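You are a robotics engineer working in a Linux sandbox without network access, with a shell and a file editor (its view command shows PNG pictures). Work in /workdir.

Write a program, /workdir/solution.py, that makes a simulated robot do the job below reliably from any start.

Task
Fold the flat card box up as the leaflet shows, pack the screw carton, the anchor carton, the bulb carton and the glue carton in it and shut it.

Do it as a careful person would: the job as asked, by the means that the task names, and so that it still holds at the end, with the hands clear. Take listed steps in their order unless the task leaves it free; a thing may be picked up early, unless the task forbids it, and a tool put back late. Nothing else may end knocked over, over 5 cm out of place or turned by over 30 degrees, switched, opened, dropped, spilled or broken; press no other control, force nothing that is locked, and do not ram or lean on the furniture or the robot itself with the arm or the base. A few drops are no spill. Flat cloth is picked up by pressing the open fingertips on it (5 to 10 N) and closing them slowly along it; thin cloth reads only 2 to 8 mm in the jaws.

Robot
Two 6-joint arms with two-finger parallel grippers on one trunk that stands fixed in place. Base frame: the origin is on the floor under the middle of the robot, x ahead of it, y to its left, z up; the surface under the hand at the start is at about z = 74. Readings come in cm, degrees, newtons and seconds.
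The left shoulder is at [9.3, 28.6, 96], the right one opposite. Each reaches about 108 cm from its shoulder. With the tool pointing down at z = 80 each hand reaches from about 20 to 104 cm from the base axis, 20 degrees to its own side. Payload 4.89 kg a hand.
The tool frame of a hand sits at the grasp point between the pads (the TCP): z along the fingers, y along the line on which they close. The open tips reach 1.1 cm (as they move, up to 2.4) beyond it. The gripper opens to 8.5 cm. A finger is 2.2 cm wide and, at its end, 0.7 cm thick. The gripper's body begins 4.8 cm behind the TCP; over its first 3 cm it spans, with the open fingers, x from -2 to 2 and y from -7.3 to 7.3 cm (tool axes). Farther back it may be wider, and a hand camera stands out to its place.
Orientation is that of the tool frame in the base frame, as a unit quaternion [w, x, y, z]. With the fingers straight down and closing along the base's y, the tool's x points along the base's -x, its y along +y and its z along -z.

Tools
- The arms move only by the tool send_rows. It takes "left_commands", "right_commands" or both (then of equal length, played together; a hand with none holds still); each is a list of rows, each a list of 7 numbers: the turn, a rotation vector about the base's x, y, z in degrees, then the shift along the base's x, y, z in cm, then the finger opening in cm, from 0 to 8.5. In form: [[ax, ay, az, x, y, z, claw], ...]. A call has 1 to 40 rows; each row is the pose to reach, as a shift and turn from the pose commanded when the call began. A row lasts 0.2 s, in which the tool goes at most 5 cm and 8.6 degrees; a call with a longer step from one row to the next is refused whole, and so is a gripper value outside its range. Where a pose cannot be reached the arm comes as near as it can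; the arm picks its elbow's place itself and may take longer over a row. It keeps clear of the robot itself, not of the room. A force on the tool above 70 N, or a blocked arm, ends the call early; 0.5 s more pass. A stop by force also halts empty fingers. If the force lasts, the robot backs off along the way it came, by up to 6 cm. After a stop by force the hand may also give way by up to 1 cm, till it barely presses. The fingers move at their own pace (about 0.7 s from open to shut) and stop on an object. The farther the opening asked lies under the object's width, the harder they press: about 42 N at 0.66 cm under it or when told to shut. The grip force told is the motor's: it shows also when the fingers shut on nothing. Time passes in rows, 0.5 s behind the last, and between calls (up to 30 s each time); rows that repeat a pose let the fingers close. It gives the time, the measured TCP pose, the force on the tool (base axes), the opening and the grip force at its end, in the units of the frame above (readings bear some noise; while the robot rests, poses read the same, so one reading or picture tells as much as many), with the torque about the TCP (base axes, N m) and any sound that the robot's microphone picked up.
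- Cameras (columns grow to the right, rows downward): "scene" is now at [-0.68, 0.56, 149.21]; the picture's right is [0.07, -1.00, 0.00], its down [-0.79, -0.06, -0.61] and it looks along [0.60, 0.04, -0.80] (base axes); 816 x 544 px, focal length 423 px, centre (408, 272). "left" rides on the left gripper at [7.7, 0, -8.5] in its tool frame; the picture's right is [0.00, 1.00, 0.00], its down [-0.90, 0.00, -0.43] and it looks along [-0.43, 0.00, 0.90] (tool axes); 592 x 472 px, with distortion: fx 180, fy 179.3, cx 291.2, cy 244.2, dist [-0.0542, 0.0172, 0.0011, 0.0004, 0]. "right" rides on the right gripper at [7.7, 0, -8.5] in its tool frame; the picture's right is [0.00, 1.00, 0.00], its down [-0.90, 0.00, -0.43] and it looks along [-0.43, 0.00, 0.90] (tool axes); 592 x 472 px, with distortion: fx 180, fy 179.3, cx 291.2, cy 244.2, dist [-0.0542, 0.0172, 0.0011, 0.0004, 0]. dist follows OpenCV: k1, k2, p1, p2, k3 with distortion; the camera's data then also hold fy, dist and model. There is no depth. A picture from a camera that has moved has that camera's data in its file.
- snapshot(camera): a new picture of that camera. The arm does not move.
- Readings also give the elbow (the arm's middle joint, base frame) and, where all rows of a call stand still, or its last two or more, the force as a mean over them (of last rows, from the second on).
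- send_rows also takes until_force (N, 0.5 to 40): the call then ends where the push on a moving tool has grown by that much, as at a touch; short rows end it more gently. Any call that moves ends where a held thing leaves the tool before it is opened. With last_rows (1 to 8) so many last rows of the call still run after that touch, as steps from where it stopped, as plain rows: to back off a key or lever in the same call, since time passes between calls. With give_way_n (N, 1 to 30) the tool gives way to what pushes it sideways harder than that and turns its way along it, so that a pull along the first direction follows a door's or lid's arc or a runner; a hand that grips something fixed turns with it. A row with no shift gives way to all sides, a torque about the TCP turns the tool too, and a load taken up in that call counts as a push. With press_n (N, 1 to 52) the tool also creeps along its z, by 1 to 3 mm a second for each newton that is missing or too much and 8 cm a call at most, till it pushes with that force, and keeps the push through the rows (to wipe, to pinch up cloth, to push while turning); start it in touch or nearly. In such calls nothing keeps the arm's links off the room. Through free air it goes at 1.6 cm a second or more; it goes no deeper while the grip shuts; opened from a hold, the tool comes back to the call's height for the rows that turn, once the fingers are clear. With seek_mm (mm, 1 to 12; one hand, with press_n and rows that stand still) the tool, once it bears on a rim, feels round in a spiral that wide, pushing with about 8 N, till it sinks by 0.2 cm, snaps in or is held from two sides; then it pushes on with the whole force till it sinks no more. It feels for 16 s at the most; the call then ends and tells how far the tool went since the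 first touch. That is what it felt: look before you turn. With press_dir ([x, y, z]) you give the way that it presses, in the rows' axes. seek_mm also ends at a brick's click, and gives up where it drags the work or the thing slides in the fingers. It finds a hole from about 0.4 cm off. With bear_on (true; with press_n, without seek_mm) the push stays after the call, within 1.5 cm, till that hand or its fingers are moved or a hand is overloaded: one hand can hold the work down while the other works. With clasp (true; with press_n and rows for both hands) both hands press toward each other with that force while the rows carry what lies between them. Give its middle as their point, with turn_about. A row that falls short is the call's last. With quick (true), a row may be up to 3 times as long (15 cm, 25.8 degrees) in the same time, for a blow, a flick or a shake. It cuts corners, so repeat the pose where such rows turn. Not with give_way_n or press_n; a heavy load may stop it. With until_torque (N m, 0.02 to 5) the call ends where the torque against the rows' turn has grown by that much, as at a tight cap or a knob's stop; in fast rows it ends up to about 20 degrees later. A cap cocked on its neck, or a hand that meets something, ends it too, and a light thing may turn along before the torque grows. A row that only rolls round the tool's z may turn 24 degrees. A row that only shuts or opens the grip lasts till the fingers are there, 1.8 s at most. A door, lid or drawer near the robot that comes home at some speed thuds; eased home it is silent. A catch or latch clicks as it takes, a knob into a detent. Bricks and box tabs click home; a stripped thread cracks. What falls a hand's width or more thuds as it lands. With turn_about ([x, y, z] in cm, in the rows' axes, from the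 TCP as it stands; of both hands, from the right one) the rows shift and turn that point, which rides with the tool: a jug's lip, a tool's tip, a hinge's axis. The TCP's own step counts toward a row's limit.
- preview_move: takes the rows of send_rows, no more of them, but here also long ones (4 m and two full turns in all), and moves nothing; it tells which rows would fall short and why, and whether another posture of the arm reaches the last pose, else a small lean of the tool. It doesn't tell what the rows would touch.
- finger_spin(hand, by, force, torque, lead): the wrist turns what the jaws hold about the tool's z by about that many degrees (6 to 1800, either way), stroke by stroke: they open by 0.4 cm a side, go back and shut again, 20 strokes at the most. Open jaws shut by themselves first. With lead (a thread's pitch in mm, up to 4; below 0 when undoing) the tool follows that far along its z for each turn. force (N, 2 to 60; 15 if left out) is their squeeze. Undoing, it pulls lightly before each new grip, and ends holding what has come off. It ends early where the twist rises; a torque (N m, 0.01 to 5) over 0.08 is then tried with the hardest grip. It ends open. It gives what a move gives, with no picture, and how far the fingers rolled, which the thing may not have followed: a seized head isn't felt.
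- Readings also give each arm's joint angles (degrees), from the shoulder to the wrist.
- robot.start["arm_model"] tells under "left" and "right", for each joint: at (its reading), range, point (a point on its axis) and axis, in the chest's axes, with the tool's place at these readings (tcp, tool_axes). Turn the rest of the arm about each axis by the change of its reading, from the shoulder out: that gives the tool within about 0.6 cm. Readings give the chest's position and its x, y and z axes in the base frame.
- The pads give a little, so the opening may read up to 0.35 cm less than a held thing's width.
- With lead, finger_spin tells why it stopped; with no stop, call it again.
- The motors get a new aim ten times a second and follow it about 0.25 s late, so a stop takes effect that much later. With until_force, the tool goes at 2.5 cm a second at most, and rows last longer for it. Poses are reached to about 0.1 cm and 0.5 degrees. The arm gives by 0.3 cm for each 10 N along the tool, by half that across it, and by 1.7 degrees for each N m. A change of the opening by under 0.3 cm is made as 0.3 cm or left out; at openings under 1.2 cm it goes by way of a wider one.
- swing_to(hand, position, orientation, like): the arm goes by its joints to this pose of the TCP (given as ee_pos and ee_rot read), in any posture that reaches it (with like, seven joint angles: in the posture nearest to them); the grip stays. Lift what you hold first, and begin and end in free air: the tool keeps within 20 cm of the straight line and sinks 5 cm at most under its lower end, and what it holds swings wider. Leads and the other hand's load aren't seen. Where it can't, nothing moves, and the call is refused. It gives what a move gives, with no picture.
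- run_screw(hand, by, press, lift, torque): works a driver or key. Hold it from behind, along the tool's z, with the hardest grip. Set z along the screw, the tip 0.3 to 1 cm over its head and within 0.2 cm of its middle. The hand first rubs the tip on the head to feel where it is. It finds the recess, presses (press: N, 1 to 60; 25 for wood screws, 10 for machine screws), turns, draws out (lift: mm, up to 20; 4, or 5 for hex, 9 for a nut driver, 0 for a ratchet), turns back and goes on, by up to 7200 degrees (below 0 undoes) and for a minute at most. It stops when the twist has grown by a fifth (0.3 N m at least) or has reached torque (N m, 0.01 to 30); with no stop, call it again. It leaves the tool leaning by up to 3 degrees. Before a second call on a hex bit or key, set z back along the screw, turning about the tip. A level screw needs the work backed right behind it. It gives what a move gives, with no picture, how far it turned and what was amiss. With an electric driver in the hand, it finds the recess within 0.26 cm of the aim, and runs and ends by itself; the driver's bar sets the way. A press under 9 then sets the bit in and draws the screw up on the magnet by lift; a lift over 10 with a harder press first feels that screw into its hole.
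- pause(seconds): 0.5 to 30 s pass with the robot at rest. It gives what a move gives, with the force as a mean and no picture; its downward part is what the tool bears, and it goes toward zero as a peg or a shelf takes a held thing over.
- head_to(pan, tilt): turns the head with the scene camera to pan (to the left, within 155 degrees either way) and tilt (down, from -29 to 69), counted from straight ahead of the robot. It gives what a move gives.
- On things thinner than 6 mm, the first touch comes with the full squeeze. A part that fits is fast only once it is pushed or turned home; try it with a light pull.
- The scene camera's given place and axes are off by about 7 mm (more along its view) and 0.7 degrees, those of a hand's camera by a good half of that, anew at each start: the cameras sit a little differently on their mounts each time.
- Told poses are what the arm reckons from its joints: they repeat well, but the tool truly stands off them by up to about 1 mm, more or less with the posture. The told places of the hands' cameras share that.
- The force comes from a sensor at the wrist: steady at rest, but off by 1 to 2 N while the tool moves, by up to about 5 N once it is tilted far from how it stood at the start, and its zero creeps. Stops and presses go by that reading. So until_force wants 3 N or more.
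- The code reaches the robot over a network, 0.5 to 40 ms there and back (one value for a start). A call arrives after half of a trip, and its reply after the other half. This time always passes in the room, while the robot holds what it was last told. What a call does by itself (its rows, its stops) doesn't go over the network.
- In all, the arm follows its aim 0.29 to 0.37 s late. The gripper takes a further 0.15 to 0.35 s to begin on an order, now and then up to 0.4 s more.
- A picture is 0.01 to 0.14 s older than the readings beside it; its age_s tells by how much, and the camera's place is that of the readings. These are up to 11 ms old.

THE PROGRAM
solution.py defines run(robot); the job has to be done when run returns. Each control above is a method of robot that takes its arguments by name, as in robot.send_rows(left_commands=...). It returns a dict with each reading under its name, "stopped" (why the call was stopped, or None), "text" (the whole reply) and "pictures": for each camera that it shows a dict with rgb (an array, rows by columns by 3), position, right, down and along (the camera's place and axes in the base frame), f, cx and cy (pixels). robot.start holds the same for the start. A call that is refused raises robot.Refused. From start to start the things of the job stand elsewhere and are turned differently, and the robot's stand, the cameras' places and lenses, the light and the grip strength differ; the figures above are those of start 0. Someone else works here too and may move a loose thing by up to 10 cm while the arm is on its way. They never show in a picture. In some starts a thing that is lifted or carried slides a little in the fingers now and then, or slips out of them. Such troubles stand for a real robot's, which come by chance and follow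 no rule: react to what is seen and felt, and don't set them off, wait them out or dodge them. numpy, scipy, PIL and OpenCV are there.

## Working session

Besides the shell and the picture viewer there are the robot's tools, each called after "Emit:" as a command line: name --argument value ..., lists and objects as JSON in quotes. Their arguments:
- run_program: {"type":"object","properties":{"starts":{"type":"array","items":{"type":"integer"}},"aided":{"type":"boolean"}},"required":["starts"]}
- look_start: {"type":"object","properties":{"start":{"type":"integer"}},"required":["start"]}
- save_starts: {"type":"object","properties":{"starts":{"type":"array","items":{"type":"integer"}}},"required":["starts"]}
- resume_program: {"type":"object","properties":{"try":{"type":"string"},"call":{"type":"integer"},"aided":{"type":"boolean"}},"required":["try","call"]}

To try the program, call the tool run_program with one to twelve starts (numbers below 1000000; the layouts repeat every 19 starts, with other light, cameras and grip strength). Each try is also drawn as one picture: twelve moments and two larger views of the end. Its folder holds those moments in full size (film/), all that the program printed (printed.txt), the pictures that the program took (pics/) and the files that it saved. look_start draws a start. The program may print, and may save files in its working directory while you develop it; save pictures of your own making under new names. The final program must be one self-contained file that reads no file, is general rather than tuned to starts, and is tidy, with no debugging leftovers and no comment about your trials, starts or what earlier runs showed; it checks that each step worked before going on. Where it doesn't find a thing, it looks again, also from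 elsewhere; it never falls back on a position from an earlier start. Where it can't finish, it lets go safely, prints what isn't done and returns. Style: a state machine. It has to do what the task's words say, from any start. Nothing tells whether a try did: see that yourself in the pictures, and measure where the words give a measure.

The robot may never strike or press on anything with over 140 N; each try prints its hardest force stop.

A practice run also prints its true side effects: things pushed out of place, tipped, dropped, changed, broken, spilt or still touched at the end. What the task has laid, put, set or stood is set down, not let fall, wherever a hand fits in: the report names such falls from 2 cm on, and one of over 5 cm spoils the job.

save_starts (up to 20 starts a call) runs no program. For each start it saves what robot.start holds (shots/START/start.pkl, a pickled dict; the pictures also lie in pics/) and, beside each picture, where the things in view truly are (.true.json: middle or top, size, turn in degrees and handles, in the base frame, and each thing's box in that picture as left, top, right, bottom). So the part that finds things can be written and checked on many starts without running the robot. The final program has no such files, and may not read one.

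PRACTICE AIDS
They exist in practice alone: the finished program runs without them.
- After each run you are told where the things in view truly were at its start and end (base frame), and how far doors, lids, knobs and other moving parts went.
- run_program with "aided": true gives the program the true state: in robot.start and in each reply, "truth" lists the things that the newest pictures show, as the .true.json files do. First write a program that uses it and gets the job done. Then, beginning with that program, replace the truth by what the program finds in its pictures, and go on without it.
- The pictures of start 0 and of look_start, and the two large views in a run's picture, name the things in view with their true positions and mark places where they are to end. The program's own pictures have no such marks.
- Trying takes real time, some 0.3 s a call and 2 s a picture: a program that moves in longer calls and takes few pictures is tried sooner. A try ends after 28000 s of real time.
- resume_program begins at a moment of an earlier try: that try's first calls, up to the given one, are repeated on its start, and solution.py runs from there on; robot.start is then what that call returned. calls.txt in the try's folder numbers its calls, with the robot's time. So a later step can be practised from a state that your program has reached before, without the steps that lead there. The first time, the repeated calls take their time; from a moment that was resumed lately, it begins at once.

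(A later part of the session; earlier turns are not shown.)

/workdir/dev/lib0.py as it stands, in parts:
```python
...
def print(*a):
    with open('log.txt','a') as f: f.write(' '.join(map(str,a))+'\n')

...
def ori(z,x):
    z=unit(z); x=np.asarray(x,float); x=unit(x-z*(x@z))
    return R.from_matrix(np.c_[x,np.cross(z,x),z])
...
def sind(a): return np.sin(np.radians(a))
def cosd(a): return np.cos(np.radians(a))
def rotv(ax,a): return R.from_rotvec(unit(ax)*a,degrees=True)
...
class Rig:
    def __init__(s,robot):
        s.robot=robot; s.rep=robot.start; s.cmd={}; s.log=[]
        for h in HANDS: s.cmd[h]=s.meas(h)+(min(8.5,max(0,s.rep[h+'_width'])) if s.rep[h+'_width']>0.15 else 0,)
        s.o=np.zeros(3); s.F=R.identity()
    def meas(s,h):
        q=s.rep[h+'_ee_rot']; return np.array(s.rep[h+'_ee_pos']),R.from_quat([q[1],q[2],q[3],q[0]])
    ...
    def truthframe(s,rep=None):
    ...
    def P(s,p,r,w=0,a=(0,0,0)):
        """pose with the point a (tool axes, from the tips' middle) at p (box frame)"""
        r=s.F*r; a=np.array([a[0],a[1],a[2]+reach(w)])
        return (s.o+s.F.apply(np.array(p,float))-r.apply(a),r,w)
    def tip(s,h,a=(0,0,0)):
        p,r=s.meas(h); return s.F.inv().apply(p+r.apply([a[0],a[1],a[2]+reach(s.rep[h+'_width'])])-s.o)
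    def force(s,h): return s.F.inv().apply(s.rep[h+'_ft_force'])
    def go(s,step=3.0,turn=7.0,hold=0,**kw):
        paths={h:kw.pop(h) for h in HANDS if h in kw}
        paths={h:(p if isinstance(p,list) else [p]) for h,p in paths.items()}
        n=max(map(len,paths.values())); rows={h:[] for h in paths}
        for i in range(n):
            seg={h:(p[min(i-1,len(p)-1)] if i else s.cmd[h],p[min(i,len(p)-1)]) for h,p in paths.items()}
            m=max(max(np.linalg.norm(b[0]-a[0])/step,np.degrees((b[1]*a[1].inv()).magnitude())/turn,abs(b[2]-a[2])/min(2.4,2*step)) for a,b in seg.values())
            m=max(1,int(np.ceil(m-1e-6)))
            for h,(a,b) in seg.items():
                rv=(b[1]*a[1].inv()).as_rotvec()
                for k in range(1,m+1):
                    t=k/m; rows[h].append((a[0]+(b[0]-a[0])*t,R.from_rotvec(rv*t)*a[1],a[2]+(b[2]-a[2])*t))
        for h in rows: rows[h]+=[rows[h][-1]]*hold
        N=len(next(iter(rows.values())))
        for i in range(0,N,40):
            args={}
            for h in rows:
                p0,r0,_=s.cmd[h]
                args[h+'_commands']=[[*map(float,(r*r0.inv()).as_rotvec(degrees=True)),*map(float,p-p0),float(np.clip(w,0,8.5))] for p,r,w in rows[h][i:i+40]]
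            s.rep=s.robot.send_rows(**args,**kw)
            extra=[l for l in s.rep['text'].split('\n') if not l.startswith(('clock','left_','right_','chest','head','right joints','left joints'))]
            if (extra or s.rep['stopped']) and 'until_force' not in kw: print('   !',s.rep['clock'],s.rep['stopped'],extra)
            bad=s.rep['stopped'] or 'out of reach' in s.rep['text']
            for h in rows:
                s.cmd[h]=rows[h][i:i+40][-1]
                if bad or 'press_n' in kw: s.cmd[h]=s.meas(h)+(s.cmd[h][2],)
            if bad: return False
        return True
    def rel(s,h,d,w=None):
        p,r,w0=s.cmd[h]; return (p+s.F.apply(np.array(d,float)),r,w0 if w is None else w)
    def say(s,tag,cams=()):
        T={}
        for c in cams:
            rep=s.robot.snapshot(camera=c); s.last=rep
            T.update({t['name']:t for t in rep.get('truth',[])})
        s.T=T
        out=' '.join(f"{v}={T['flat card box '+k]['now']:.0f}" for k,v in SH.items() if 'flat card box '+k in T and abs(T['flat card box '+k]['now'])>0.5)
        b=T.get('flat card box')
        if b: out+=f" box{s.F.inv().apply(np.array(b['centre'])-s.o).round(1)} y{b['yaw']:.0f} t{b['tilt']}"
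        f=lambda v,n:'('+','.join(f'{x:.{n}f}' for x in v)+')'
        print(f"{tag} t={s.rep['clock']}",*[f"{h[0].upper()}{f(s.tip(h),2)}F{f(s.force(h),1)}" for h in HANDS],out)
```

```bash
cd /workdir; python3 - <<'E'
s=open('dev/lib0.py').read()
a=s.index("        N=len(next(iter(rows.values())))"); b=s.index("    def rel(")
s=s[:a]+'''        N=len(next(iter(rows.values()))); i=0
        while i<N:
            args={}
            for h in rows:
                p0,r0,_=s.cmd[h]
                args[h+'_commands']=[[*map(float,(r*r0.inv()).as_rotvec(degrees=True)),*map(float,p-p0),float(np.clip(w,0,8.5))] for p,r,w in rows[h][i:i+40]]
            s.rep=s.robot.send_rows(**args,**kw); s.n+=1
            extra=[l[:150] for l in s.rep['text'].split('\\n') if not l.startswith(('clock','left_','right_','chest','head','right joints','left joints','stops so'))]
            if extra and 'until_force' not in kw: print('   !',s.rep['clock'],extra)
            bad=s.rep['stopped'] or 'out of reach' in s.rep['text']
            for h in rows:
                s.cmd[h]=rows[h][i:i+40][-1]
                if bad or 'press_n' in kw: s.sync(h)
            if bad and 'held thing left' in str(bad):
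                i+=int(bad.split('row ')[1].split()[0])-1
                return s.go(step=4.5,turn=8,**{h:rows[h][i:] for h in rows},**kw)
            if bad: return False
            i+=40
        return True
    def sync(s,h): s.cmd[h]=s.meas(h)+(s.cmd[h][2],)
'''+s[b:]
s=s.replace("s.log=[]","s.n=0").replace("rep=s.robot.snapshot(camera=c); s.last=rep","rep=s.robot.snapshot(camera=c); s.last=rep; s.n+=1").replace('''f"{tag} t={s.rep['clock']}"''','''f"{tag} #{s.n} t={s.rep['clock']:.0f}"''')
open('dev/lib0.py','w').write(s)
E
cat > dev/prim.py <<'E'
def lean(d,a): return rotv(np.cross(Z,d),a)      # wrist towards d
def down(cam): return ori(-Z,cam)
def pad(r,e,w): return (0,np.sign(r.apply(Y)@e)*w/2,0)
def via(g,h,pose,z=9):
    p,r,w=g.cmd[h]; zz=g.o[2]+z+2.4
    return [(np.r_[p[:2],max(p[2],zz)],r,w),(np.r_[pose[0][:2],max(zz,pose[0][2])],pose[1],pose[2]),pose]
def hold(g,h,u,v,cam,d,ang=20,w=6.0,f=40,z=9):
    r=lean(d,ang)*down(cam); a=(1.1*np.sign(r.apply(X)@d),0,0)
    g.go(**{h:via(g,h,g.P((u,v,0.4),r,w,a),z)})
    g.go(**{h:g.rel(h,(0,0,0))},hold=5,press_n=f,bear_on=True,press_dir=[0,0,-1])
def unhold(g,h):
    g.go(**{h:g.rel(h,(0,0,3))},step=1,hold=1); g.sync(h)
def lift(g,h,c,e,L,cam,top=50,w=4.5,tilt=12,pre=0.8,shrink=0,z=9):
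    r=lean(e,tilt)*down(cam); a=pad(r,e,w); c=np.array([*c,0.0])
    g.go(**{h:via(g,h,g.P(c+e*(L+0.8)+Z*0.5,r,w,a),z)},hold=2); f0=g.force(h)
    g.go(**{h:g.rel(h,(0,0,-1.5))},step=0.12,until_force=4); z0=g.tip(h,a)[2]
    g.go(**{h:g.rel(h,-e*1.8-Z*0.04)},step=0.12,until_force=5); L1=(g.tip(h,a)-c)@e
    g.go(**{h:g.P(c+e*(L1-pre)+Z*(z0-0.08),r,w,a)},step=0.25,hold=2); f1=g.force(h)-f0
    g.go(**{h:[g.P(c+(L1-pre-shrink*t/top)*(e*cosd(t)+Z*sind(t))+Z*(z0-0.08),r,w,a) for t in np.linspace(0,top,21)[1:]]},hold=2)
    print('  lift z0',z0.round(2),'L',L1.round(2),f1.round(1),(g.force(h)-f0).round(1))
    return r,a
def side(g,h,s,top=133,wait=6):
    e=X*s; c=np.array([9.15*s,-3,0.15]); w=4.5
    r,a=lift(g,h,c[:2],e,5.15,-Y)
    def at(t):
        k=np.clip((t-50)/40,0,1)
        return g.P(c+(4.3-0.4*k)*(e*cosd(t)+Z*sind(t))+0.15*(e*sind(t)-Z*cosd(t)),lean(e,12+8*np.clip((t-90)/40,0,1))*down(-Y),w,a)
    g.go(**{h:[at(t) for t in np.linspace(55,top,14)]},hold=int(wait*5)); g.say('over',[h])
    g.go(**{h:[at(t) for t in np.linspace(top,55,8)]}); g.go(**{h:g.rel(h,(0,0,4))}); g.say('rest',[h])
def ear(g,h,su,sv,cam,ang,sa=75,wait=3):
    r=down(cam); up=su*X*cosd(sa)+Z*sind(sa); out=su*X*sind(sa)-Z*cosd(sa); c=np.array([9.15*su,9.3*sv,0.15])+2.4*up; path=[]
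    for t in np.r_[-22,np.linspace(0,ang,10)]:
        d=sv*Y*cosd(t)-out*sind(t); n=out*cosd(t)+sv*Y*sind(t)
        off=1.1*abs(r.apply(X)@n)+(1.2 if t<90 else 0.6)*abs(r.apply(Y)@n)
        path.append(g.P(c+3.8*d+(0.15+off)*n,r,0))
    g.go(**{h:via(g,h,path[0],7.5)}); g.go(**{h:path[1:]},hold=int(5*wait)); g.say('ear',[h])
    g.go(**{h:path[::-1][:6]}); g.go(**{h:g.rel(h,(0,0,5))}); g.say('rest',[h])
E
cat > dev/e1.py <<'E'
def run(robot):
    g=Rig(robot); g.truthframe()
    g.go(right=g.P((-10,-6,12),down(-Y),4.5))
    for s in (-1,1):
        hold(g,'left',-2*s,6,Y,Y)
        side(g,'right',s)
        unhold(g,'left')
    g.go(left=g.rel('left',(0,6,9)))
    hold(g,'right',0,-4,-Y,-Y); g.say('hold',['right']); g.truthframe(g.last)
    for s in (-1,1): ear(g,'left',s,1,Y,140)
    r,a=lift(g,'left',(0,9.65),Y,10.7,-X,top=40,shrink=0.4); g.say('front',['left','right'])
    c=np.array([0,9.65,0.15])
    g.go(left=[g.P(c+9.0*(Y*cosd(t)+Z*sind(t))+Y*0.5,r,4.5,a) for t in np.linspace(45,100,14)],hold=20); g.say('up',['left','right'])
    g.go(left=[g.P(c+9.0*(Y*cosd(t)+Z*sind(t))+Y*0.5,r,4.5,a) for t in np.linspace(100,35,10)],hold=2); g.say('rest',['left','right'])
E
cat dev/lib0.py dev/prim.py dev/e1.py > solution.py
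```

```text
(no output)
```

Emit:
run_program --starts '[0]' --aided true

```text
start 0: the program ran to its end; ended at 128 s after 60 calls; force stops 0; side effects: kit box is still touched; picture: runs/016_start0/film.png
truly, at the start (base frame, cm): flat card box middle [48.1, -4.9, 74.1], turned -175.0 degrees; screw carton middle [75.0, 27.9, 75.9], turned -90.0 degrees; flat card box inside top [48.2, -5.1, 74.3], turned -175.0 degrees; anchor carton middle [67.9, 27.5, 75.9], turned -87.0 degrees; bulb carton middle [60.7, 27.1, 76.2], turned -84.0 degrees; glue carton middle [53.5, 26.7, 75.8], turned -90.0 degrees; flat card box left side middle [59.8, -4.0, 74.1], turned to 0.0 degrees (shut 90.0, open 0.0); flat card box left back ear middle [60.8, -16.1, 74.1], turned to 0.0 degrees (shut 90.0, open 0.0); flat card box back wall middle [49.2, -17.1, 74.1], turned to -0.0 degrees (shut 90.0, open 0.0); box leaflet middle [78.6, -17.1, 87.3], turned -96.0 degrees; flat card box left front ear middle [58.8, 8.2, 74.1], turned to -0.0 degrees (shut 90.0, open 0.0); flat card box front wall middle [47.1, 7.2, 74.1], turned to -0.0 degrees (shut 90.0, open 0.0); flat card box left lid wing middle [60.8, -28.3, 74.1], turned to 0.0 degrees (shut 90.0, open 0.0); flat card box right side middle [36.5, -5.9, 74.1], turned to 0.0 degrees (shut 90.0, open 0.0); flat card box right back ear middle [37.5, -18.0, 74.1], turned to 0.0 degrees (shut 90.0, open 0.0); flat card box lid middle [50.1, -28.8, 74.1], turned to 0.0 degrees (shut 90.0, open 0.0)
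truly, at the end (base frame, cm): flat card box middle [48.2, -5.2, 74.1], turned -176.0 degrees; screw carton middle [75.0, 27.9, 75.9], turned -90.0 degrees; flat card box inside top [48.2, -5.3, 74.3], turned -176.0 degrees; anchor carton middle [67.9, 27.5, 75.9], turned -87.0 degrees; bulb carton middle [60.7, 27.1, 76.2], turned -84.0 degrees; glue carton middle [53.5, 26.7, 75.8], turned -90.0 degrees; flat card box inner wall middle [46.8, 12.7, 74.7], turned to 0.8 degrees (shut 90.0, open 0.0); flat card box wall top middle [47.0, 9.9, 74.2], turned to 8.9 degrees (shut 90.0, open 0.0); flat card box front wall middle [47.2, 7.0, 74.2], turned to 0.0 degrees (shut 90.0, open 0.0); flat card box back wall middle [49.1, -17.4, 74.2], turned to 0.0 degrees (shut 90.0, open 0.0); flat card box left front ear middle [54.7, 5.3, 77.5], turned to 77.3 degrees (shut 90.0, open 0.0); flat card box left side middle [58.1, -4.4, 76.6], turned to 70.9 degrees (shut 90.0, open 0.0); flat card box right side middle [36.5, -6.1, 74.2], turned to 0.6 degrees (shut 90.0, open 0.0); flat card box left back ear middle [59.1, -16.5, 76.6], turned to 0.0 degrees (shut 90.0, open 0.0); flat card box right front ear middle [35.6, 6.1, 74.2], turned to -0.0 degrees (shut 90.0, open 0.0); flat card box right back ear middle [37.5, -18.2, 74.2], turned to -0.0 degrees (shut 90.0, open 0.0)
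truly, parts that move: flat card box left side turns from 90 (shut) to 0 (open) degrees: 0 at the start, 0 to 129.1 on the way, 70.9 at the end; flat card box left back ear turns from 90 (shut) to 0 (open) degrees: 0 at the start, 0 to 0 on the way, 0 at the end; flat card box back wall turns from 90 (shut) to 0 (open) degrees: -0 at the start, -0 to -0 on the way, 0 at the end; flat card box left front ear turns from 90 (shut) to 0 (open) degrees: -0 at the start, -0 to 137.4 on the way, 77.3 at the end; flat card box front wall turns from 90 (shut) to 0 (open) degrees: -0 at the start, -0 to 0.1 on the way, 0 at the end; flat card box left lid wing turns from 90 (shut) to 0 (open) degrees: 0 at the start, 0 to 0 on the way, 0 at the end; flat card box right side turns from 90 (shut) to 0 (open) degrees: 0 at the start, 0 to 0.6 on the way, 0.6 at the end; flat card box right back ear turns from 90 (shut) to 0 (open) degrees: 0 at the start, 0 to 0 on the way, -0 at the end
```

```bash
/workdir/dev/L
```

```text
/workdir/runs/016_start0
06:10:21
frame [48.12 -4.94 74.  ] 4.71
  lift z0 0.13 L 5.67 [-2.1 -0.1  2.9] [ 0.2  0.2 -0.7]
over #11 t=33 L(2.08,4.93,0.59)F(-4.8,2.0,40.2) R(-4.48,-3.01,3.85)F(-1.4,-0.9,-1.1) RS=1 box[0.1 0.  0.1] y-175 t0
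rest #14 t=37 L(2.09,4.93,0.59)F(-4.8,2.0,40.1) R(-9.46,-3.00,7.91)F(-0.7,-0.5,-1.2) RS=1 box[0.1 0.  0.1] y-175 t0
   ! 38.2 ['stopped in row 4 (left hand): the held thing left the tool; the commanded pose is now the measured one']
  lift z0 0.13 L 5.11 [14.5 -1.1  0.3] [13.1 -2.6  6. ]
over #26 t=68 L(-1.96,4.99,0.59)F(-5.5,3.9,41.2) R(4.57,-3.03,3.96)F(3.0,-0.2,4.7) LS=129 RS=1 box[-0.  -0.1  0.1] y-176 t0
rest #29 t=71 L(-1.96,4.99,0.59)F(-5.1,3.6,40.7) R(9.43,-3.05,7.93)F(0.3,0.4,0.2) LS=75 RS=1 box[-0.  -0.1  0.1] y-176 t0
   ! 72.5 ['stopped in row 4 (left hand): the held thing left the tool; the commanded pose is now the measured one']
hold #35 t=79 L(-1.96,10.99,12.51)F(-0.4,1.5,-0.7) R(0.16,-3.01,0.60)F(-3.7,0.1,41.1) LS=75 RS=1 box[-0.  -0.1  0.1] y-176 t0
frame [48.1  -5.02 74.  ] 4.27
ear #38 t=86 L(-6.51,7.26,3.38)F(0.2,0.6,-0.4) R(0.22,-2.92,0.60)F(-3.1,0.3,40.8) LS=75 RS=1 box[0.  0.  0.1] y-176 t0
rest #41 t=90 L(-7.35,12.56,8.17)F(-0.4,0.1,-0.3) R(0.22,-2.92,0.60)F(-3.2,0.3,40.9) LS=75 RS=1 box[0.  0.  0.1] y-176 t0
ear #44 t=98 L(6.36,7.26,3.37)F(-0.2,0.5,0.4) R(0.23,-2.93,0.60)F(-2.7,0.7,40.8) LS=72 RS=1 LFE=137 box[0.  0.  0.1] y-176 t0
rest #47 t=102 L(7.27,12.59,8.11)F(0.0,0.2,-0.7) R(0.23,-2.93,0.60)F(-3.3,0.7,40.9) LS=71 RS=1 LFE=77 box[0.  0.  0.1] y-176 t0
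  lift z0 0.13 L 10.6 [ 0.2 17.6  1.6] [-0.8  1.  -0.1]
front #54 t=118 L(0.02,14.60,6.49)F(-0.3,1.6,-0.2) R(0.26,-3.05,0.58)F(-3.2,-3.5,40.2) LS=71 RS=1 LFE=77 WT=9 IW=1 box[ 0.1 -0.2  0.1] y-176 t0
up #57 t=125 L(-0.07,6.37,9.45)F(-0.1,1.0,-0.8) R(0.26,-3.04,0.58)F(-3.0,-2.9,40.3) LS=71 RS=1 LFE=77 WT=9 IW=1 box[ 0.1 -0.2  0.1] y-176 t0
rest #60 t=128 L(-0.06,15.27,5.73)F(0.5,0.8,-0.3) R(0.26,-3.03,0.58)F(-3.0,-2.9,40.0) LS=71 RS=1 LFE=77 WT=9 IW=1 box[ 0.1 -0.2  0.1] y-176 t0
```

```bash
cd /workdir; python3 - <<'E'
s=open('dev/prim.py').read()
a=s.index("    g.go(**{h:g.rel(h,-e*1.8"); b=s.index("    return r,a\n")
s=s[:a]+'''    x=L-0.5; z0-=0.06
    for k in range(4):
        g.go(**{h:g.P(c+e*x+Z*z0,r,w,a)},step=0.2,hold=2); f1=g.force(h)-f0
        if f1@e>pre-2: break
        x-=min(0.6,(pre-f1@e)/19)
    L1=(g.tip(h,a)-c)@e
    g.go(**{h:[g.P(c+(x-shrink*t/top)*(e*cosd(t)+Z*sind(t))+Z*z0,r,w,a) for t in np.linspace(0,top,21)[1:]]},hold=2)
    print('  lift z0',z0.round(2),'x',round(x,2),'L',L1.round(2),f1.round(1),(g.force(h)-f0).round(1))
'''+s[b:]
s=s.replace("pre=0.8","pre=16")
open('dev/prim.py','w').write(s)
E
cat > dev/e1.py <<'E'
def run(robot):
    g=Rig(robot); g.truthframe()
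    g.go(right=g.P((-10,-6,12),down(-Y),4.5))
    for s in (-1,1):
        hold(g,'left',-2*s,6,Y,Y)
        side(g,'right',s,140)
        unhold(g,'left')
    g.go(left=g.rel('left',(0,6,9)))
    hold(g,'right',0,-4,-Y,-Y); g.say('hold',['right']); g.truthframe(g.last)
    for s in (-1,1): ear(g,'left',s,1,Y,145)
    r,a=lift(g,'left',(0,14.75),Y,5.5,-X,top=60,shrink=-0.4); g.say('front',['left'])
    c=np.array([0,9.65,0.0])
    g.go(left=[g.P(c+8.8*(Y*cosd(t)+Z*sind(t)),r,4.5,a) for t in np.linspace(30,65,8)],hold=2); g.say('mid',['left'])
    g.go(left=[g.P(c+8.8*(Y*cosd(t)+Z*sind(t)),r,4.5,a) for t in np.linspace(65,105,8)],hold=20); g.say('up',['left','right'])
    g.go(left=[g.P(c+8.8*(Y*cosd(t)+Z*sind(t)),r,4.5,a) for t in np.linspace(105,35,10)],hold=2); g.say('rest',['left','right'])
E
cat dev/lib0.py dev/prim.py dev/e1.py > solution.py
```

```text
(no output)
```

Emit:
run_program --starts '[0]' --aided true

```text
start 0: the program ran to its end; ended at 130 s after 62 calls; force stops 0; side effects: kit box is still touched; picture: runs/017_start0/film.png
truly, at the start (base frame, cm): flat card box middle [48.1, -4.9, 74.1], turned -175.0 degrees; screw carton middle [75.0, 27.9, 75.9], turned -90.0 degrees; flat card box inside top [48.2, -5.1, 74.3], turned -175.0 degrees; anchor carton middle [67.9, 27.5, 75.9], turned -87.0 degrees; bulb carton middle [60.7, 27.1, 76.2], turned -84.0 degrees; glue carton middle [53.5, 26.7, 75.8], turned -90.0 degrees; flat card box left side middle [59.8, -4.0, 74.1], turned to 0.0 degrees (shut 90.0, open 0.0); flat card box left back ear middle [60.8, -16.1, 74.1], turned to 0.0 degrees (shut 90.0, open 0.0); flat card box back wall middle [49.2, -17.1, 74.1], turned to -0.0 degrees (shut 90.0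, open 0.0); box leaflet middle [78.6, -17.1, 87.3], turned -96.0 degrees; flat card box left front ear middle [58.8, 8.2, 74.1], turned to -0.0 degrees (shut 90.0, open 0.0); flat card box front wall middle [47.1, 7.2, 74.1], turned to -0.0 degrees (shut 90.0, open 0.0); flat card box left lid wing middle [60.8, -28.3, 74.1], turned to 0.0 degrees (shut 90.0, open 0.0); flat card box right side middle [36.5, -5.9, 74.1], turned to 0.0 degrees (shut 90.0, open 0.0); flat card box right back ear middle [37.5, -18.0, 74.1], turned to 0.0 degrees (shut 90.0, open 0.0); flat card box lid middle [50.1, -28.8, 74.1], turned to 0.0 degrees (shut 90.0, open 0.0)
truly, at the end (base frame, cm): flat card box middle [48.6, -4.9, 74.1], turned -175.0 degrees; screw carton middle [75.0, 27.9, 75.9], turned -90.0 degrees; flat card box inside top [48.6, -5.1, 74.3], turned -175.0 degrees; anchor carton middle [67.9, 27.5, 75.9], turned -87.0 degrees; bulb carton middle [60.7, 27.1, 76.2], turned -84.0 degrees; glue carton middle [53.5, 26.7, 75.8], turned -90.0 degrees; flat card box inner wall middle [47.0, 12.7, 75.2], turned to 2.2 degrees (shut 90.0, open 0.0); flat card box wall top middle [47.2, 10.1, 74.3], turned to 18.1 degrees (shut 90.0, open 0.0); flat card box front wall middle [47.5, 7.2, 74.1], turned to -0.0 degrees (shut 90.0, open 0.0); flat card box back wall middle [49.8, -17.1, 74.1], turned to 0.0 degrees (shut 90.0, open 0.0); flat card box left front ear middle [54.8, 5.4, 77.4], turned to 82.4 degrees (shut 90.0, open 0.0); flat card box right front ear middle [40.5, 4.1, 77.5], turned to 81.0 degrees (shut 90.0, open 0.0); flat card box right side middle [38.7, -5.9, 76.6], turned to 70.7 degrees (shut 90.0, open 0.0); flat card box left side middle [58.4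, -4.0, 76.6], turned to 73.6 degrees (shut 90.0, open 0.0); flat card box right back ear middle [39.8, -18.0, 76.6], turned to 0.0 degrees (shut 90.0, open 0.0); flat card box left back ear middle [59.6, -16.1, 76.6], turned to -0.9 degrees (shut 90.0, open 0.0)
truly, parts that move: flat card box left side turns from 90 (shut) to 0 (open) degrees: 0 at the start, 0 to 137.7 on the way, 73.6 at the end; flat card box left back ear turns from 90 (shut) to 0 (open) degrees: 0 at the start, -6.4 to 0 on the way, -0.9 at the end; flat card box back wall turns from 90 (shut) to 0 (open) degrees: -0 at the start, -0 to -0 on the way, 0 at the end; flat card box left front ear turns from 90 (shut) to 0 (open) degrees: -0 at the start, -6.4 to 146 on the way, 82.4 at the end; flat card box front wall turns from 90 (shut) to 0 (open) degrees: -0 at the start, -0 to 0.1 on the way, -0 at the end; flat card box left lid wing turns from 90 (shut) to 0 (open) degrees: 0 at the start, 0 to 0 on the way, 0 at the end; flat card box right side turns from 90 (shut) to 0 (open) degrees: 0 at the start, 0 to 129.6 on the way, 70.7 at the end; flat card box right back ear turns from 90 (shut) to 0 (open) degrees: 0 at the start, 0 to 0 on the way, 0 at the end
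```

```bash
/workdir/dev/L
```

```text
/workdir/runs/017_start0
06:14:10
frame [48.12 -4.94 74.  ] 4.71
  lift z0 0.08 x 3.93 L 4.55 [-14.9  -3.9   3.3] [-16.5  -4.    6.7]
over #13 t=35 L(2.26,5.01,0.56)F(-1.6,4.7,38.6) R(-4.20,-2.99,3.68)F(-4.0,0.4,3.0) RS=130 box[ 0.6 -0.   0.1] y-174 t0
rest #16 t=38 L(2.26,5.01,0.56)F(-1.3,5.2,38.4) R(-9.52,-3.08,7.99)F(-1.0,-0.8,-1.5) RS=76 box[ 0.6 -0.   0.1] y-174 t0
   ! 39.7 ['stopped in row 4 (left hand): the held thing left the tool; the commanded pose is now the measured one']
  lift z0 0.03 x 4.65 L 5.36 [17.6 -3.7 -0.2] [11.3 -3.7  6.4]
over #27 t=68 L(-1.90,4.93,0.60)F(-5.2,2.1,38.8) R(4.39,-3.05,3.75)F(7.1,0.3,4.6) LS=138 RS=76 LFE=-6 LBE=-6 box[0.4 0.  0.1] y-175 t0
rest #30 t=72 L(-1.89,4.93,0.60)F(-5.5,2.1,38.8) R(9.52,-3.05,7.93)F(0.7,0.4,0.3) LS=81 RS=76 LFE=-1 LBE=-1 box[0.4 0.  0.1] y-175 t0
   ! 73.5 ['stopped in row 4 (left hand): the held thing left the tool; the commanded pose is now the measured one']
hold #36 t=81 L(-1.94,10.94,12.54)F(-0.1,1.6,-0.2) R(0.13,-3.06,0.58)F(-4.7,0.2,40.9) LS=81 RS=76 LFE=-1 LBE=-1 box[0.4 0.  0.1] y-175 t0
frame [48.5 -4.9 74. ] 5.2
ear #39 t=88 L(-6.67,6.89,3.31)F(0.3,0.3,0.2) R(-0.26,-3.06,0.58)F(-4.1,0.1,40.7) LS=81 RS=72 LFE=-1 RFE=144 LBE=-1 box[0.  0.  0.1] y-175 t0
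rest #42 t=92 L(-7.15,12.38,8.14)F(-0.3,0.2,-0.8) R(-0.25,-3.06,0.59)F(-4.0,0.3,40.9) LS=81 RS=71 LFE=-1 RFE=81 LBE=-1 box[0.  0.  0.1] y-175 t0
ear #45 t=100 L(6.72,6.93,3.30)F(0.1,0.9,0.5) R(-0.25,-3.06,0.58)F(-4.1,0.2,40.1) LS=74 RS=71 LFE=146 RFE=81 LBE=-1 box[0.  0.  0.1] y-175 t0
rest #48 t=103 L(7.12,12.41,8.12)F(0.4,0.3,-0.3) R(-0.25,-3.06,0.58)F(-3.8,-0.2,39.6) LS=74 RS=71 LFE=82 RFE=81 LBE=-1 box[ 0.1 -0.   0.1] y-175 t0
  lift z0 0.07 x 4.85 L 5.35 [ 0.4 15.2  3.1] [-0.   6.3  5.1]
front #54 t=118 L(0.08,15.32,5.23)F(0.1,7.4,4.8) R(-0.24,-3.14,0.61)F(-3.8,-2.1,39.4) LS=74 RS=71 LFE=82 RFE=81 LBE=-1 WT=43 IW=16 box[ 0.1 -0.1  0.1] y-175 t0
mid #56 t=121 L(0.04,11.08,8.40)F(-0.0,1.0,-0.5) R(-0.23,-3.14,0.61)F(-3.7,-1.7,39.6) LS=74 RS=71 LFE=82 RFE=81 LBE=-1 WT=18 IW=2 box[ 0.1 -0.1  0.1] y-175 t0
up #59 t=127 L(0.00,5.14,8.97)F(-0.1,1.1,-0.7) R(-0.23,-3.13,0.61)F(-3.9,-1.2,39.4) LS=74 RS=71 LFE=82 RFE=81 LBE=-1 WT=18 IW=2 box[ 0.1 -0.1  0.1] y-175 t0
rest #62 t=130 L(0.06,14.66,5.46)F(-0.4,0.7,-0.1) R(-0.23,-3.13,0.60)F(-2.6,-2.7,39.8) LS=74 RS=71 LFE=82 RFE=81 LBE=-1 WT=18 IW=2 box[ 0.1 -0.   0.1] y-175 t0
```

```bash
cd /workdir; ls; ls runs dev; cat dev/lib0.py; cat dev/prim.py; cat dev/e1.py; cat dev/L
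```

```text
dev
pics
runs
shots
solution.py
start0
dev:
L
all.png
cam.py
e1.py
lib0.py
m.png
m2.png
mont.py
prim.py

runs:
002_start0
003_start0
004_start0
005_start0
006_start0
007_start0
008_start0
009_start0
010_start0
011_start0
012_start0
013_start0
014_start0
015_start0
016_start0
017_start0
import numpy as np, pickle, cv2
from scipy.spatial.transform import Rotation as R
HANDS=('left','right')
def print(*a):
    with open('log.txt','a') as f: f.write(' '.join(map(str,a))+'\n')

def unit(v):
    v=np.asarray(v,float); return v/np.linalg.norm(v)
def ori(z,x):
    z=unit(z); x=np.asarray(x,float); x=unit(x-z*(x@z))
    return R.from_matrix(np.c_[x,np.cross(z,x),z])
def reach(w): return 1.05+np.sqrt(5.749**2-(w/2-0.57)**2)-4.4
def sind(a): return np.sin(np.radians(a))
def cosd(a): return np.cos(np.radians(a))
def rotv(ax,a): return R.from_rotvec(unit(ax)*a,degrees=True)
X,Y,Z=np.eye(3)
SH={'left side':'LS','right side':'RS','left front ear':'LFE','right front ear':'RFE','left back ear':'LBE','right back ear':'RBE','front wall':'FW','wall top':'WT','inner wall':'IW','back wall':'BW','lid':'LID','left lid wing':'LW','right lid wing':'RW','lid flap':'LF'}
class Rig:
    def __init__(s,robot):
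        s.robot=robot; s.rep=robot.start; s.cmd={}; s.n=0
        for h in HANDS: s.cmd[h]=s.meas(h)+(min(8.5,max(0,s.rep[h+'_width'])) if s.rep[h+'_width']>0.15 else 0,)
        s.o=np.zeros(3); s.F=R.identity()
    def meas(s,h):
        q=s.rep[h+'_ee_rot']; return np.array(s.rep[h+'_ee_pos']),R.from_quat([q[1],q[2],q[3],q[0]])
    def setframe(s,o,yaw): s.o=np.array(o,float); s.F=rotv(Z,yaw)
    def truthframe(s,rep=None):
        T={t['name']:t for t in (rep or s.rep)['truth']}
        b=T['flat card box']; yaw=(b['yaw']+360)%360-180
        M={'left side':(9.15,0),'right side':(-9.15,0),'front wall':(0,9.65),'back wall':(0,-9.65)}
        A=[(0,0)];B=[b['centre'][:2]]
        for k,m in M.items():
            if 'flat card box '+k in T: A.append(m);B.append(T['flat card box '+k]['pivot'][:2])
        A=np.array(A,float);B=np.array(B,float)
        if len(A)>2:
            a=A-A.mean(0);bb=B-B.mean(0); yaw=np.degrees(np.arctan2((a[:,0]*bb[:,1]-a[:,1]*bb[:,0]).sum(),(a*bb).sum()))
        o=B.mean(0)-rotv(Z,yaw).apply([*A.mean(0),0])[:2]
        s.setframe([*o,74.0],yaw); print('frame',s.o.round(2),round(yaw,2))
    def P(s,p,r,w=0,a=(0,0,0)):
        """pose with the point a (tool axes, from the tips' middle) at p (box frame)"""
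        r=s.F*r; a=np.array([a[0],a[1],a[2]+reach(w)])
        return (s.o+s.F.apply(np.array(p,float))-r.apply(a),r,w)
    def tip(s,h,a=(0,0,0)):
        p,r=s.meas(h); return s.F.inv().apply(p+r.apply([a[0],a[1],a[2]+reach(s.rep[h+'_width'])])-s.o)
    def force(s,h): return s.F.inv().apply(s.rep[h+'_ft_force'])
    def go(s,step=3.0,turn=7.0,hold=0,**kw):
        paths={h:kw.pop(h) for h in HANDS if h in kw}
        paths={h:(p if isinstance(p,list) else [p]) for h,p in paths.items()}
        n=max(map(len,paths.values())); rows={h:[] for h in paths}
        for i in range(n):
            seg={h:(p[min(i-1,len(p)-1)] if i else s.cmd[h],p[min(i,len(p)-1)]) for h,p in paths.items()}
            m=max(max(np.linalg.norm(b[0]-a[0])/step,np.degrees((b[1]*a[1].inv()).magnitude())/turn,abs(b[2]-a[2])/min(2.4,2*step)) for a,b in seg.values())
            m=max(1,int(np.ceil(m-1e-6)))
            for h,(a,b) in seg.items():
                rv=(b[1]*a[1].inv()).as_rotvec()
                for k in range(1,m+1):
                    t=k/m; rows[h].append((a[0]+(b[0]-a[0])*t,R.from_rotvec(rv*t)*a[1],a[2]+(b[2]-a[2])*t))
        for h in rows: rows[h]+=[rows[h][-1]]*hold
        N=len(next(iter(rows.values()))); i=0
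        while i<N:
            args={}
            for h in rows:
                p0,r0,_=s.cmd[h]
                args[h+'_commands']=[[*map(float,(r*r0.inv()).as_rotvec(degrees=True)),*map(float,p-p0),float(np.clip(w,0,8.5))] for p,r,w in rows[h][i:i+40]]
            s.rep=s.robot.send_rows(**args,**kw); s.n+=1
            extra=[l[:150] for l in s.rep['text'].split('\n') if not l.startswith(('clock','left_','right_','chest','head','right joints','left joints','stops so'))]
            if extra and 'until_force' not in kw: print('   !',s.rep['clock'],extra)
            bad=s.rep['stopped'] or 'out of reach' in s.rep['text']
            for h in rows:
                s.cmd[h]=rows[h][i:i+40][-1]
                if bad or 'press_n' in kw: s.sync(h)
            if bad and 'held thing left' in str(bad):
                i+=int(bad.split('row ')[1].split()[0])-1
                return s.go(step=4.5,turn=8,**{h:rows[h][i:] for h in rows},**kw)
            if bad: return False
            i+=40
        return True
    def sync(s,h): s.cmd[h]=s.meas(h)+(s.cmd[h][2],)
    def rel(s,h,d,w=None):
        p,r,w0=s.cmd[h]; return (p+s.F.apply(np.array(d,float)),r,w0 if w is None else w)
    def say(s,tag,cams=()):
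        T={}
        for c in cams:
            rep=s.robot.snapshot(camera=c); s.last=rep; s.n+=1
            T.update({t['name']:t for t in rep.get('truth',[])})
        s.T=T
        out=' '.join(f"{v}={T['flat card box '+k]['now']:.0f}" for k,v in SH.items() if 'flat card box '+k in T and abs(T['flat card box '+k]['now'])>0.5)
        b=T.get('flat card box')
        if b: out+=f" box{s.F.inv().apply(np.array(b['centre'])-s.o).round(1)} y{b['yaw']:.0f} t{b['tilt']}"
        f=lambda v,n:'('+','.join(f'{x:.{n}f}' for x in v)+')'
        print(f"{tag} #{s.n} t={s.rep['clock']:.0f}",*[f"{h[0].upper()}{f(s.tip(h),2)}F{f(s.force(h),1)}" for h in HANDS],out)
def lean(d,a): return rotv(np.cross(Z,d),a)      # wrist towards d
def down(cam): return ori(-Z,cam)
def pad(r,e,w): return (0,np.sign(r.apply(Y)@e)*w/2,0)
def via(g,h,pose,z=9):
    p,r,w=g.cmd[h]; zz=g.o[2]+z+2.4
    return [(np.r_[p[:2],max(p[2],zz)],r,w),(np.r_[pose[0][:2],max(zz,pose[0][2])],pose[1],pose[2]),pose]
def hold(g,h,u,v,cam,d,ang=20,w=6.0,f=40,z=9):
    r=lean(d,ang)*down(cam); a=(1.1*np.sign(r.apply(X)@d),0,0)
    g.go(**{h:via(g,h,g.P((u,v,0.4),r,w,a),z)})
    g.go(**{h:g.rel(h,(0,0,0))},hold=5,press_n=f,bear_on=True,press_dir=[0,0,-1])
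def unhold(g,h):
    g.go(**{h:g.rel(h,(0,0,3))},step=1,hold=1); g.sync(h)
def lift(g,h,c,e,L,cam,top=50,w=4.5,tilt=12,pre=16,shrink=0,z=9):
    r=lean(e,tilt)*down(cam); a=pad(r,e,w); c=np.array([*c,0.0])
    g.go(**{h:via(g,h,g.P(c+e*(L+0.8)+Z*0.5,r,w,a),z)},hold=2); f0=g.force(h)
    g.go(**{h:g.rel(h,(0,0,-1.5))},step=0.12,until_force=4); z0=g.tip(h,a)[2]
    x=L-0.5; z0-=0.06
    for k in range(4):
        g.go(**{h:g.P(c+e*x+Z*z0,r,w,a)},step=0.2,hold=2); f1=g.force(h)-f0
        if f1@e>pre-2: break
        x-=min(0.6,(pre-f1@e)/19)
    L1=(g.tip(h,a)-c)@e
    g.go(**{h:[g.P(c+(x-shrink*t/top)*(e*cosd(t)+Z*sind(t))+Z*z0,r,w,a) for t in np.linspace(0,top,21)[1:]]},hold=2)
    print('  lift z0',z0.round(2),'x',round(x,2),'L',L1.round(2),f1.round(1),(g.force(h)-f0).round(1))
    return r,a
def side(g,h,s,top=133,wait=6):
    e=X*s; c=np.array([9.15*s,-3,0.15]); w=4.5
    r,a=lift(g,h,c[:2],e,5.15,-Y)
    def at(t):
        k=np.clip((t-50)/40,0,1)
        return g.P(c+(4.3-0.4*k)*(e*cosd(t)+Z*sind(t))+0.15*(e*sind(t)-Z*cosd(t)),lean(e,12+8*np.clip((t-90)/40,0,1))*down(-Y),w,a)
    g.go(**{h:[at(t) for t in np.linspace(55,top,14)]},hold=int(wait*5)); g.say('over',[h])
    g.go(**{h:[at(t) for t in np.linspace(top,55,8)]}); g.go(**{h:g.rel(h,(0,0,4))}); g.say('rest',[h])
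def ear(g,h,su,sv,cam,ang,sa=75,wait=3):
    r=down(cam); up=su*X*cosd(sa)+Z*sind(sa); out=su*X*sind(sa)-Z*cosd(sa); c=np.array([9.15*su,9.3*sv,0.15])+2.4*up; path=[]
    for t in np.r_[-22,np.linspace(0,ang,10)]:
        d=sv*Y*cosd(t)-out*sind(t); n=out*cosd(t)+sv*Y*sind(t)
        off=1.1*abs(r.apply(X)@n)+(1.2 if t<90 else 0.6)*abs(r.apply(Y)@n)
        path.append(g.P(c+3.8*d+(0.15+off)*n,r,0))
    g.go(**{h:via(g,h,path[0],7.5)}); g.go(**{h:path[1:]},hold=int(5*wait)); g.say('ear',[h])
    g.go(**{h:path[::-1][:6]}); g.go(**{h:g.rel(h,(0,0,5))}); g.say('rest',[h])
def run(robot):
    g=Rig(robot); g.truthframe()
    g.go(right=g.P((-10,-6,12),down(-Y),4.5))
    for s in (-1,1):
        hold(g,'left',-2*s,6,Y,Y)
        side(g,'right',s,140)
        unhold(g,'left')
    g.go(left=g.rel('left',(0,6,9)))
    hold(g,'right',0,-4,-Y,-Y); g.say('hold',['right']); g.truthframe(g.last)
    for s in (-1,1): ear(g,'left',s,1,Y,145)
    r,a=lift(g,'left',(0,14.75),Y,5.5,-X,top=60,shrink=-0.4); g.say('front',['left'])
    c=np.array([0,9.65,0.0])
    g.go(left=[g.P(c+8.8*(Y*cosd(t)+Z*sind(t)),r,4.5,a) for t in np.linspace(30,65,8)],hold=2); g.say('mid',['left'])
    g.go(left=[g.P(c+8.8*(Y*cosd(t)+Z*sind(t)),r,4.5,a) for t in np.linspace(65,105,8)],hold=20); g.say('up',['left','right'])
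    g.go(left=[g.P(c+8.8*(Y*cosd(t)+Z*sind(t)),r,4.5,a) for t in np.linspace(105,35,10)],hold=2); g.say('rest',['left','right'])
#!/bin/bash
d=$(ls -d /workdir/runs/* | tail -1); echo $d; date +%H:%M:%S; cat $d/log.txt
```

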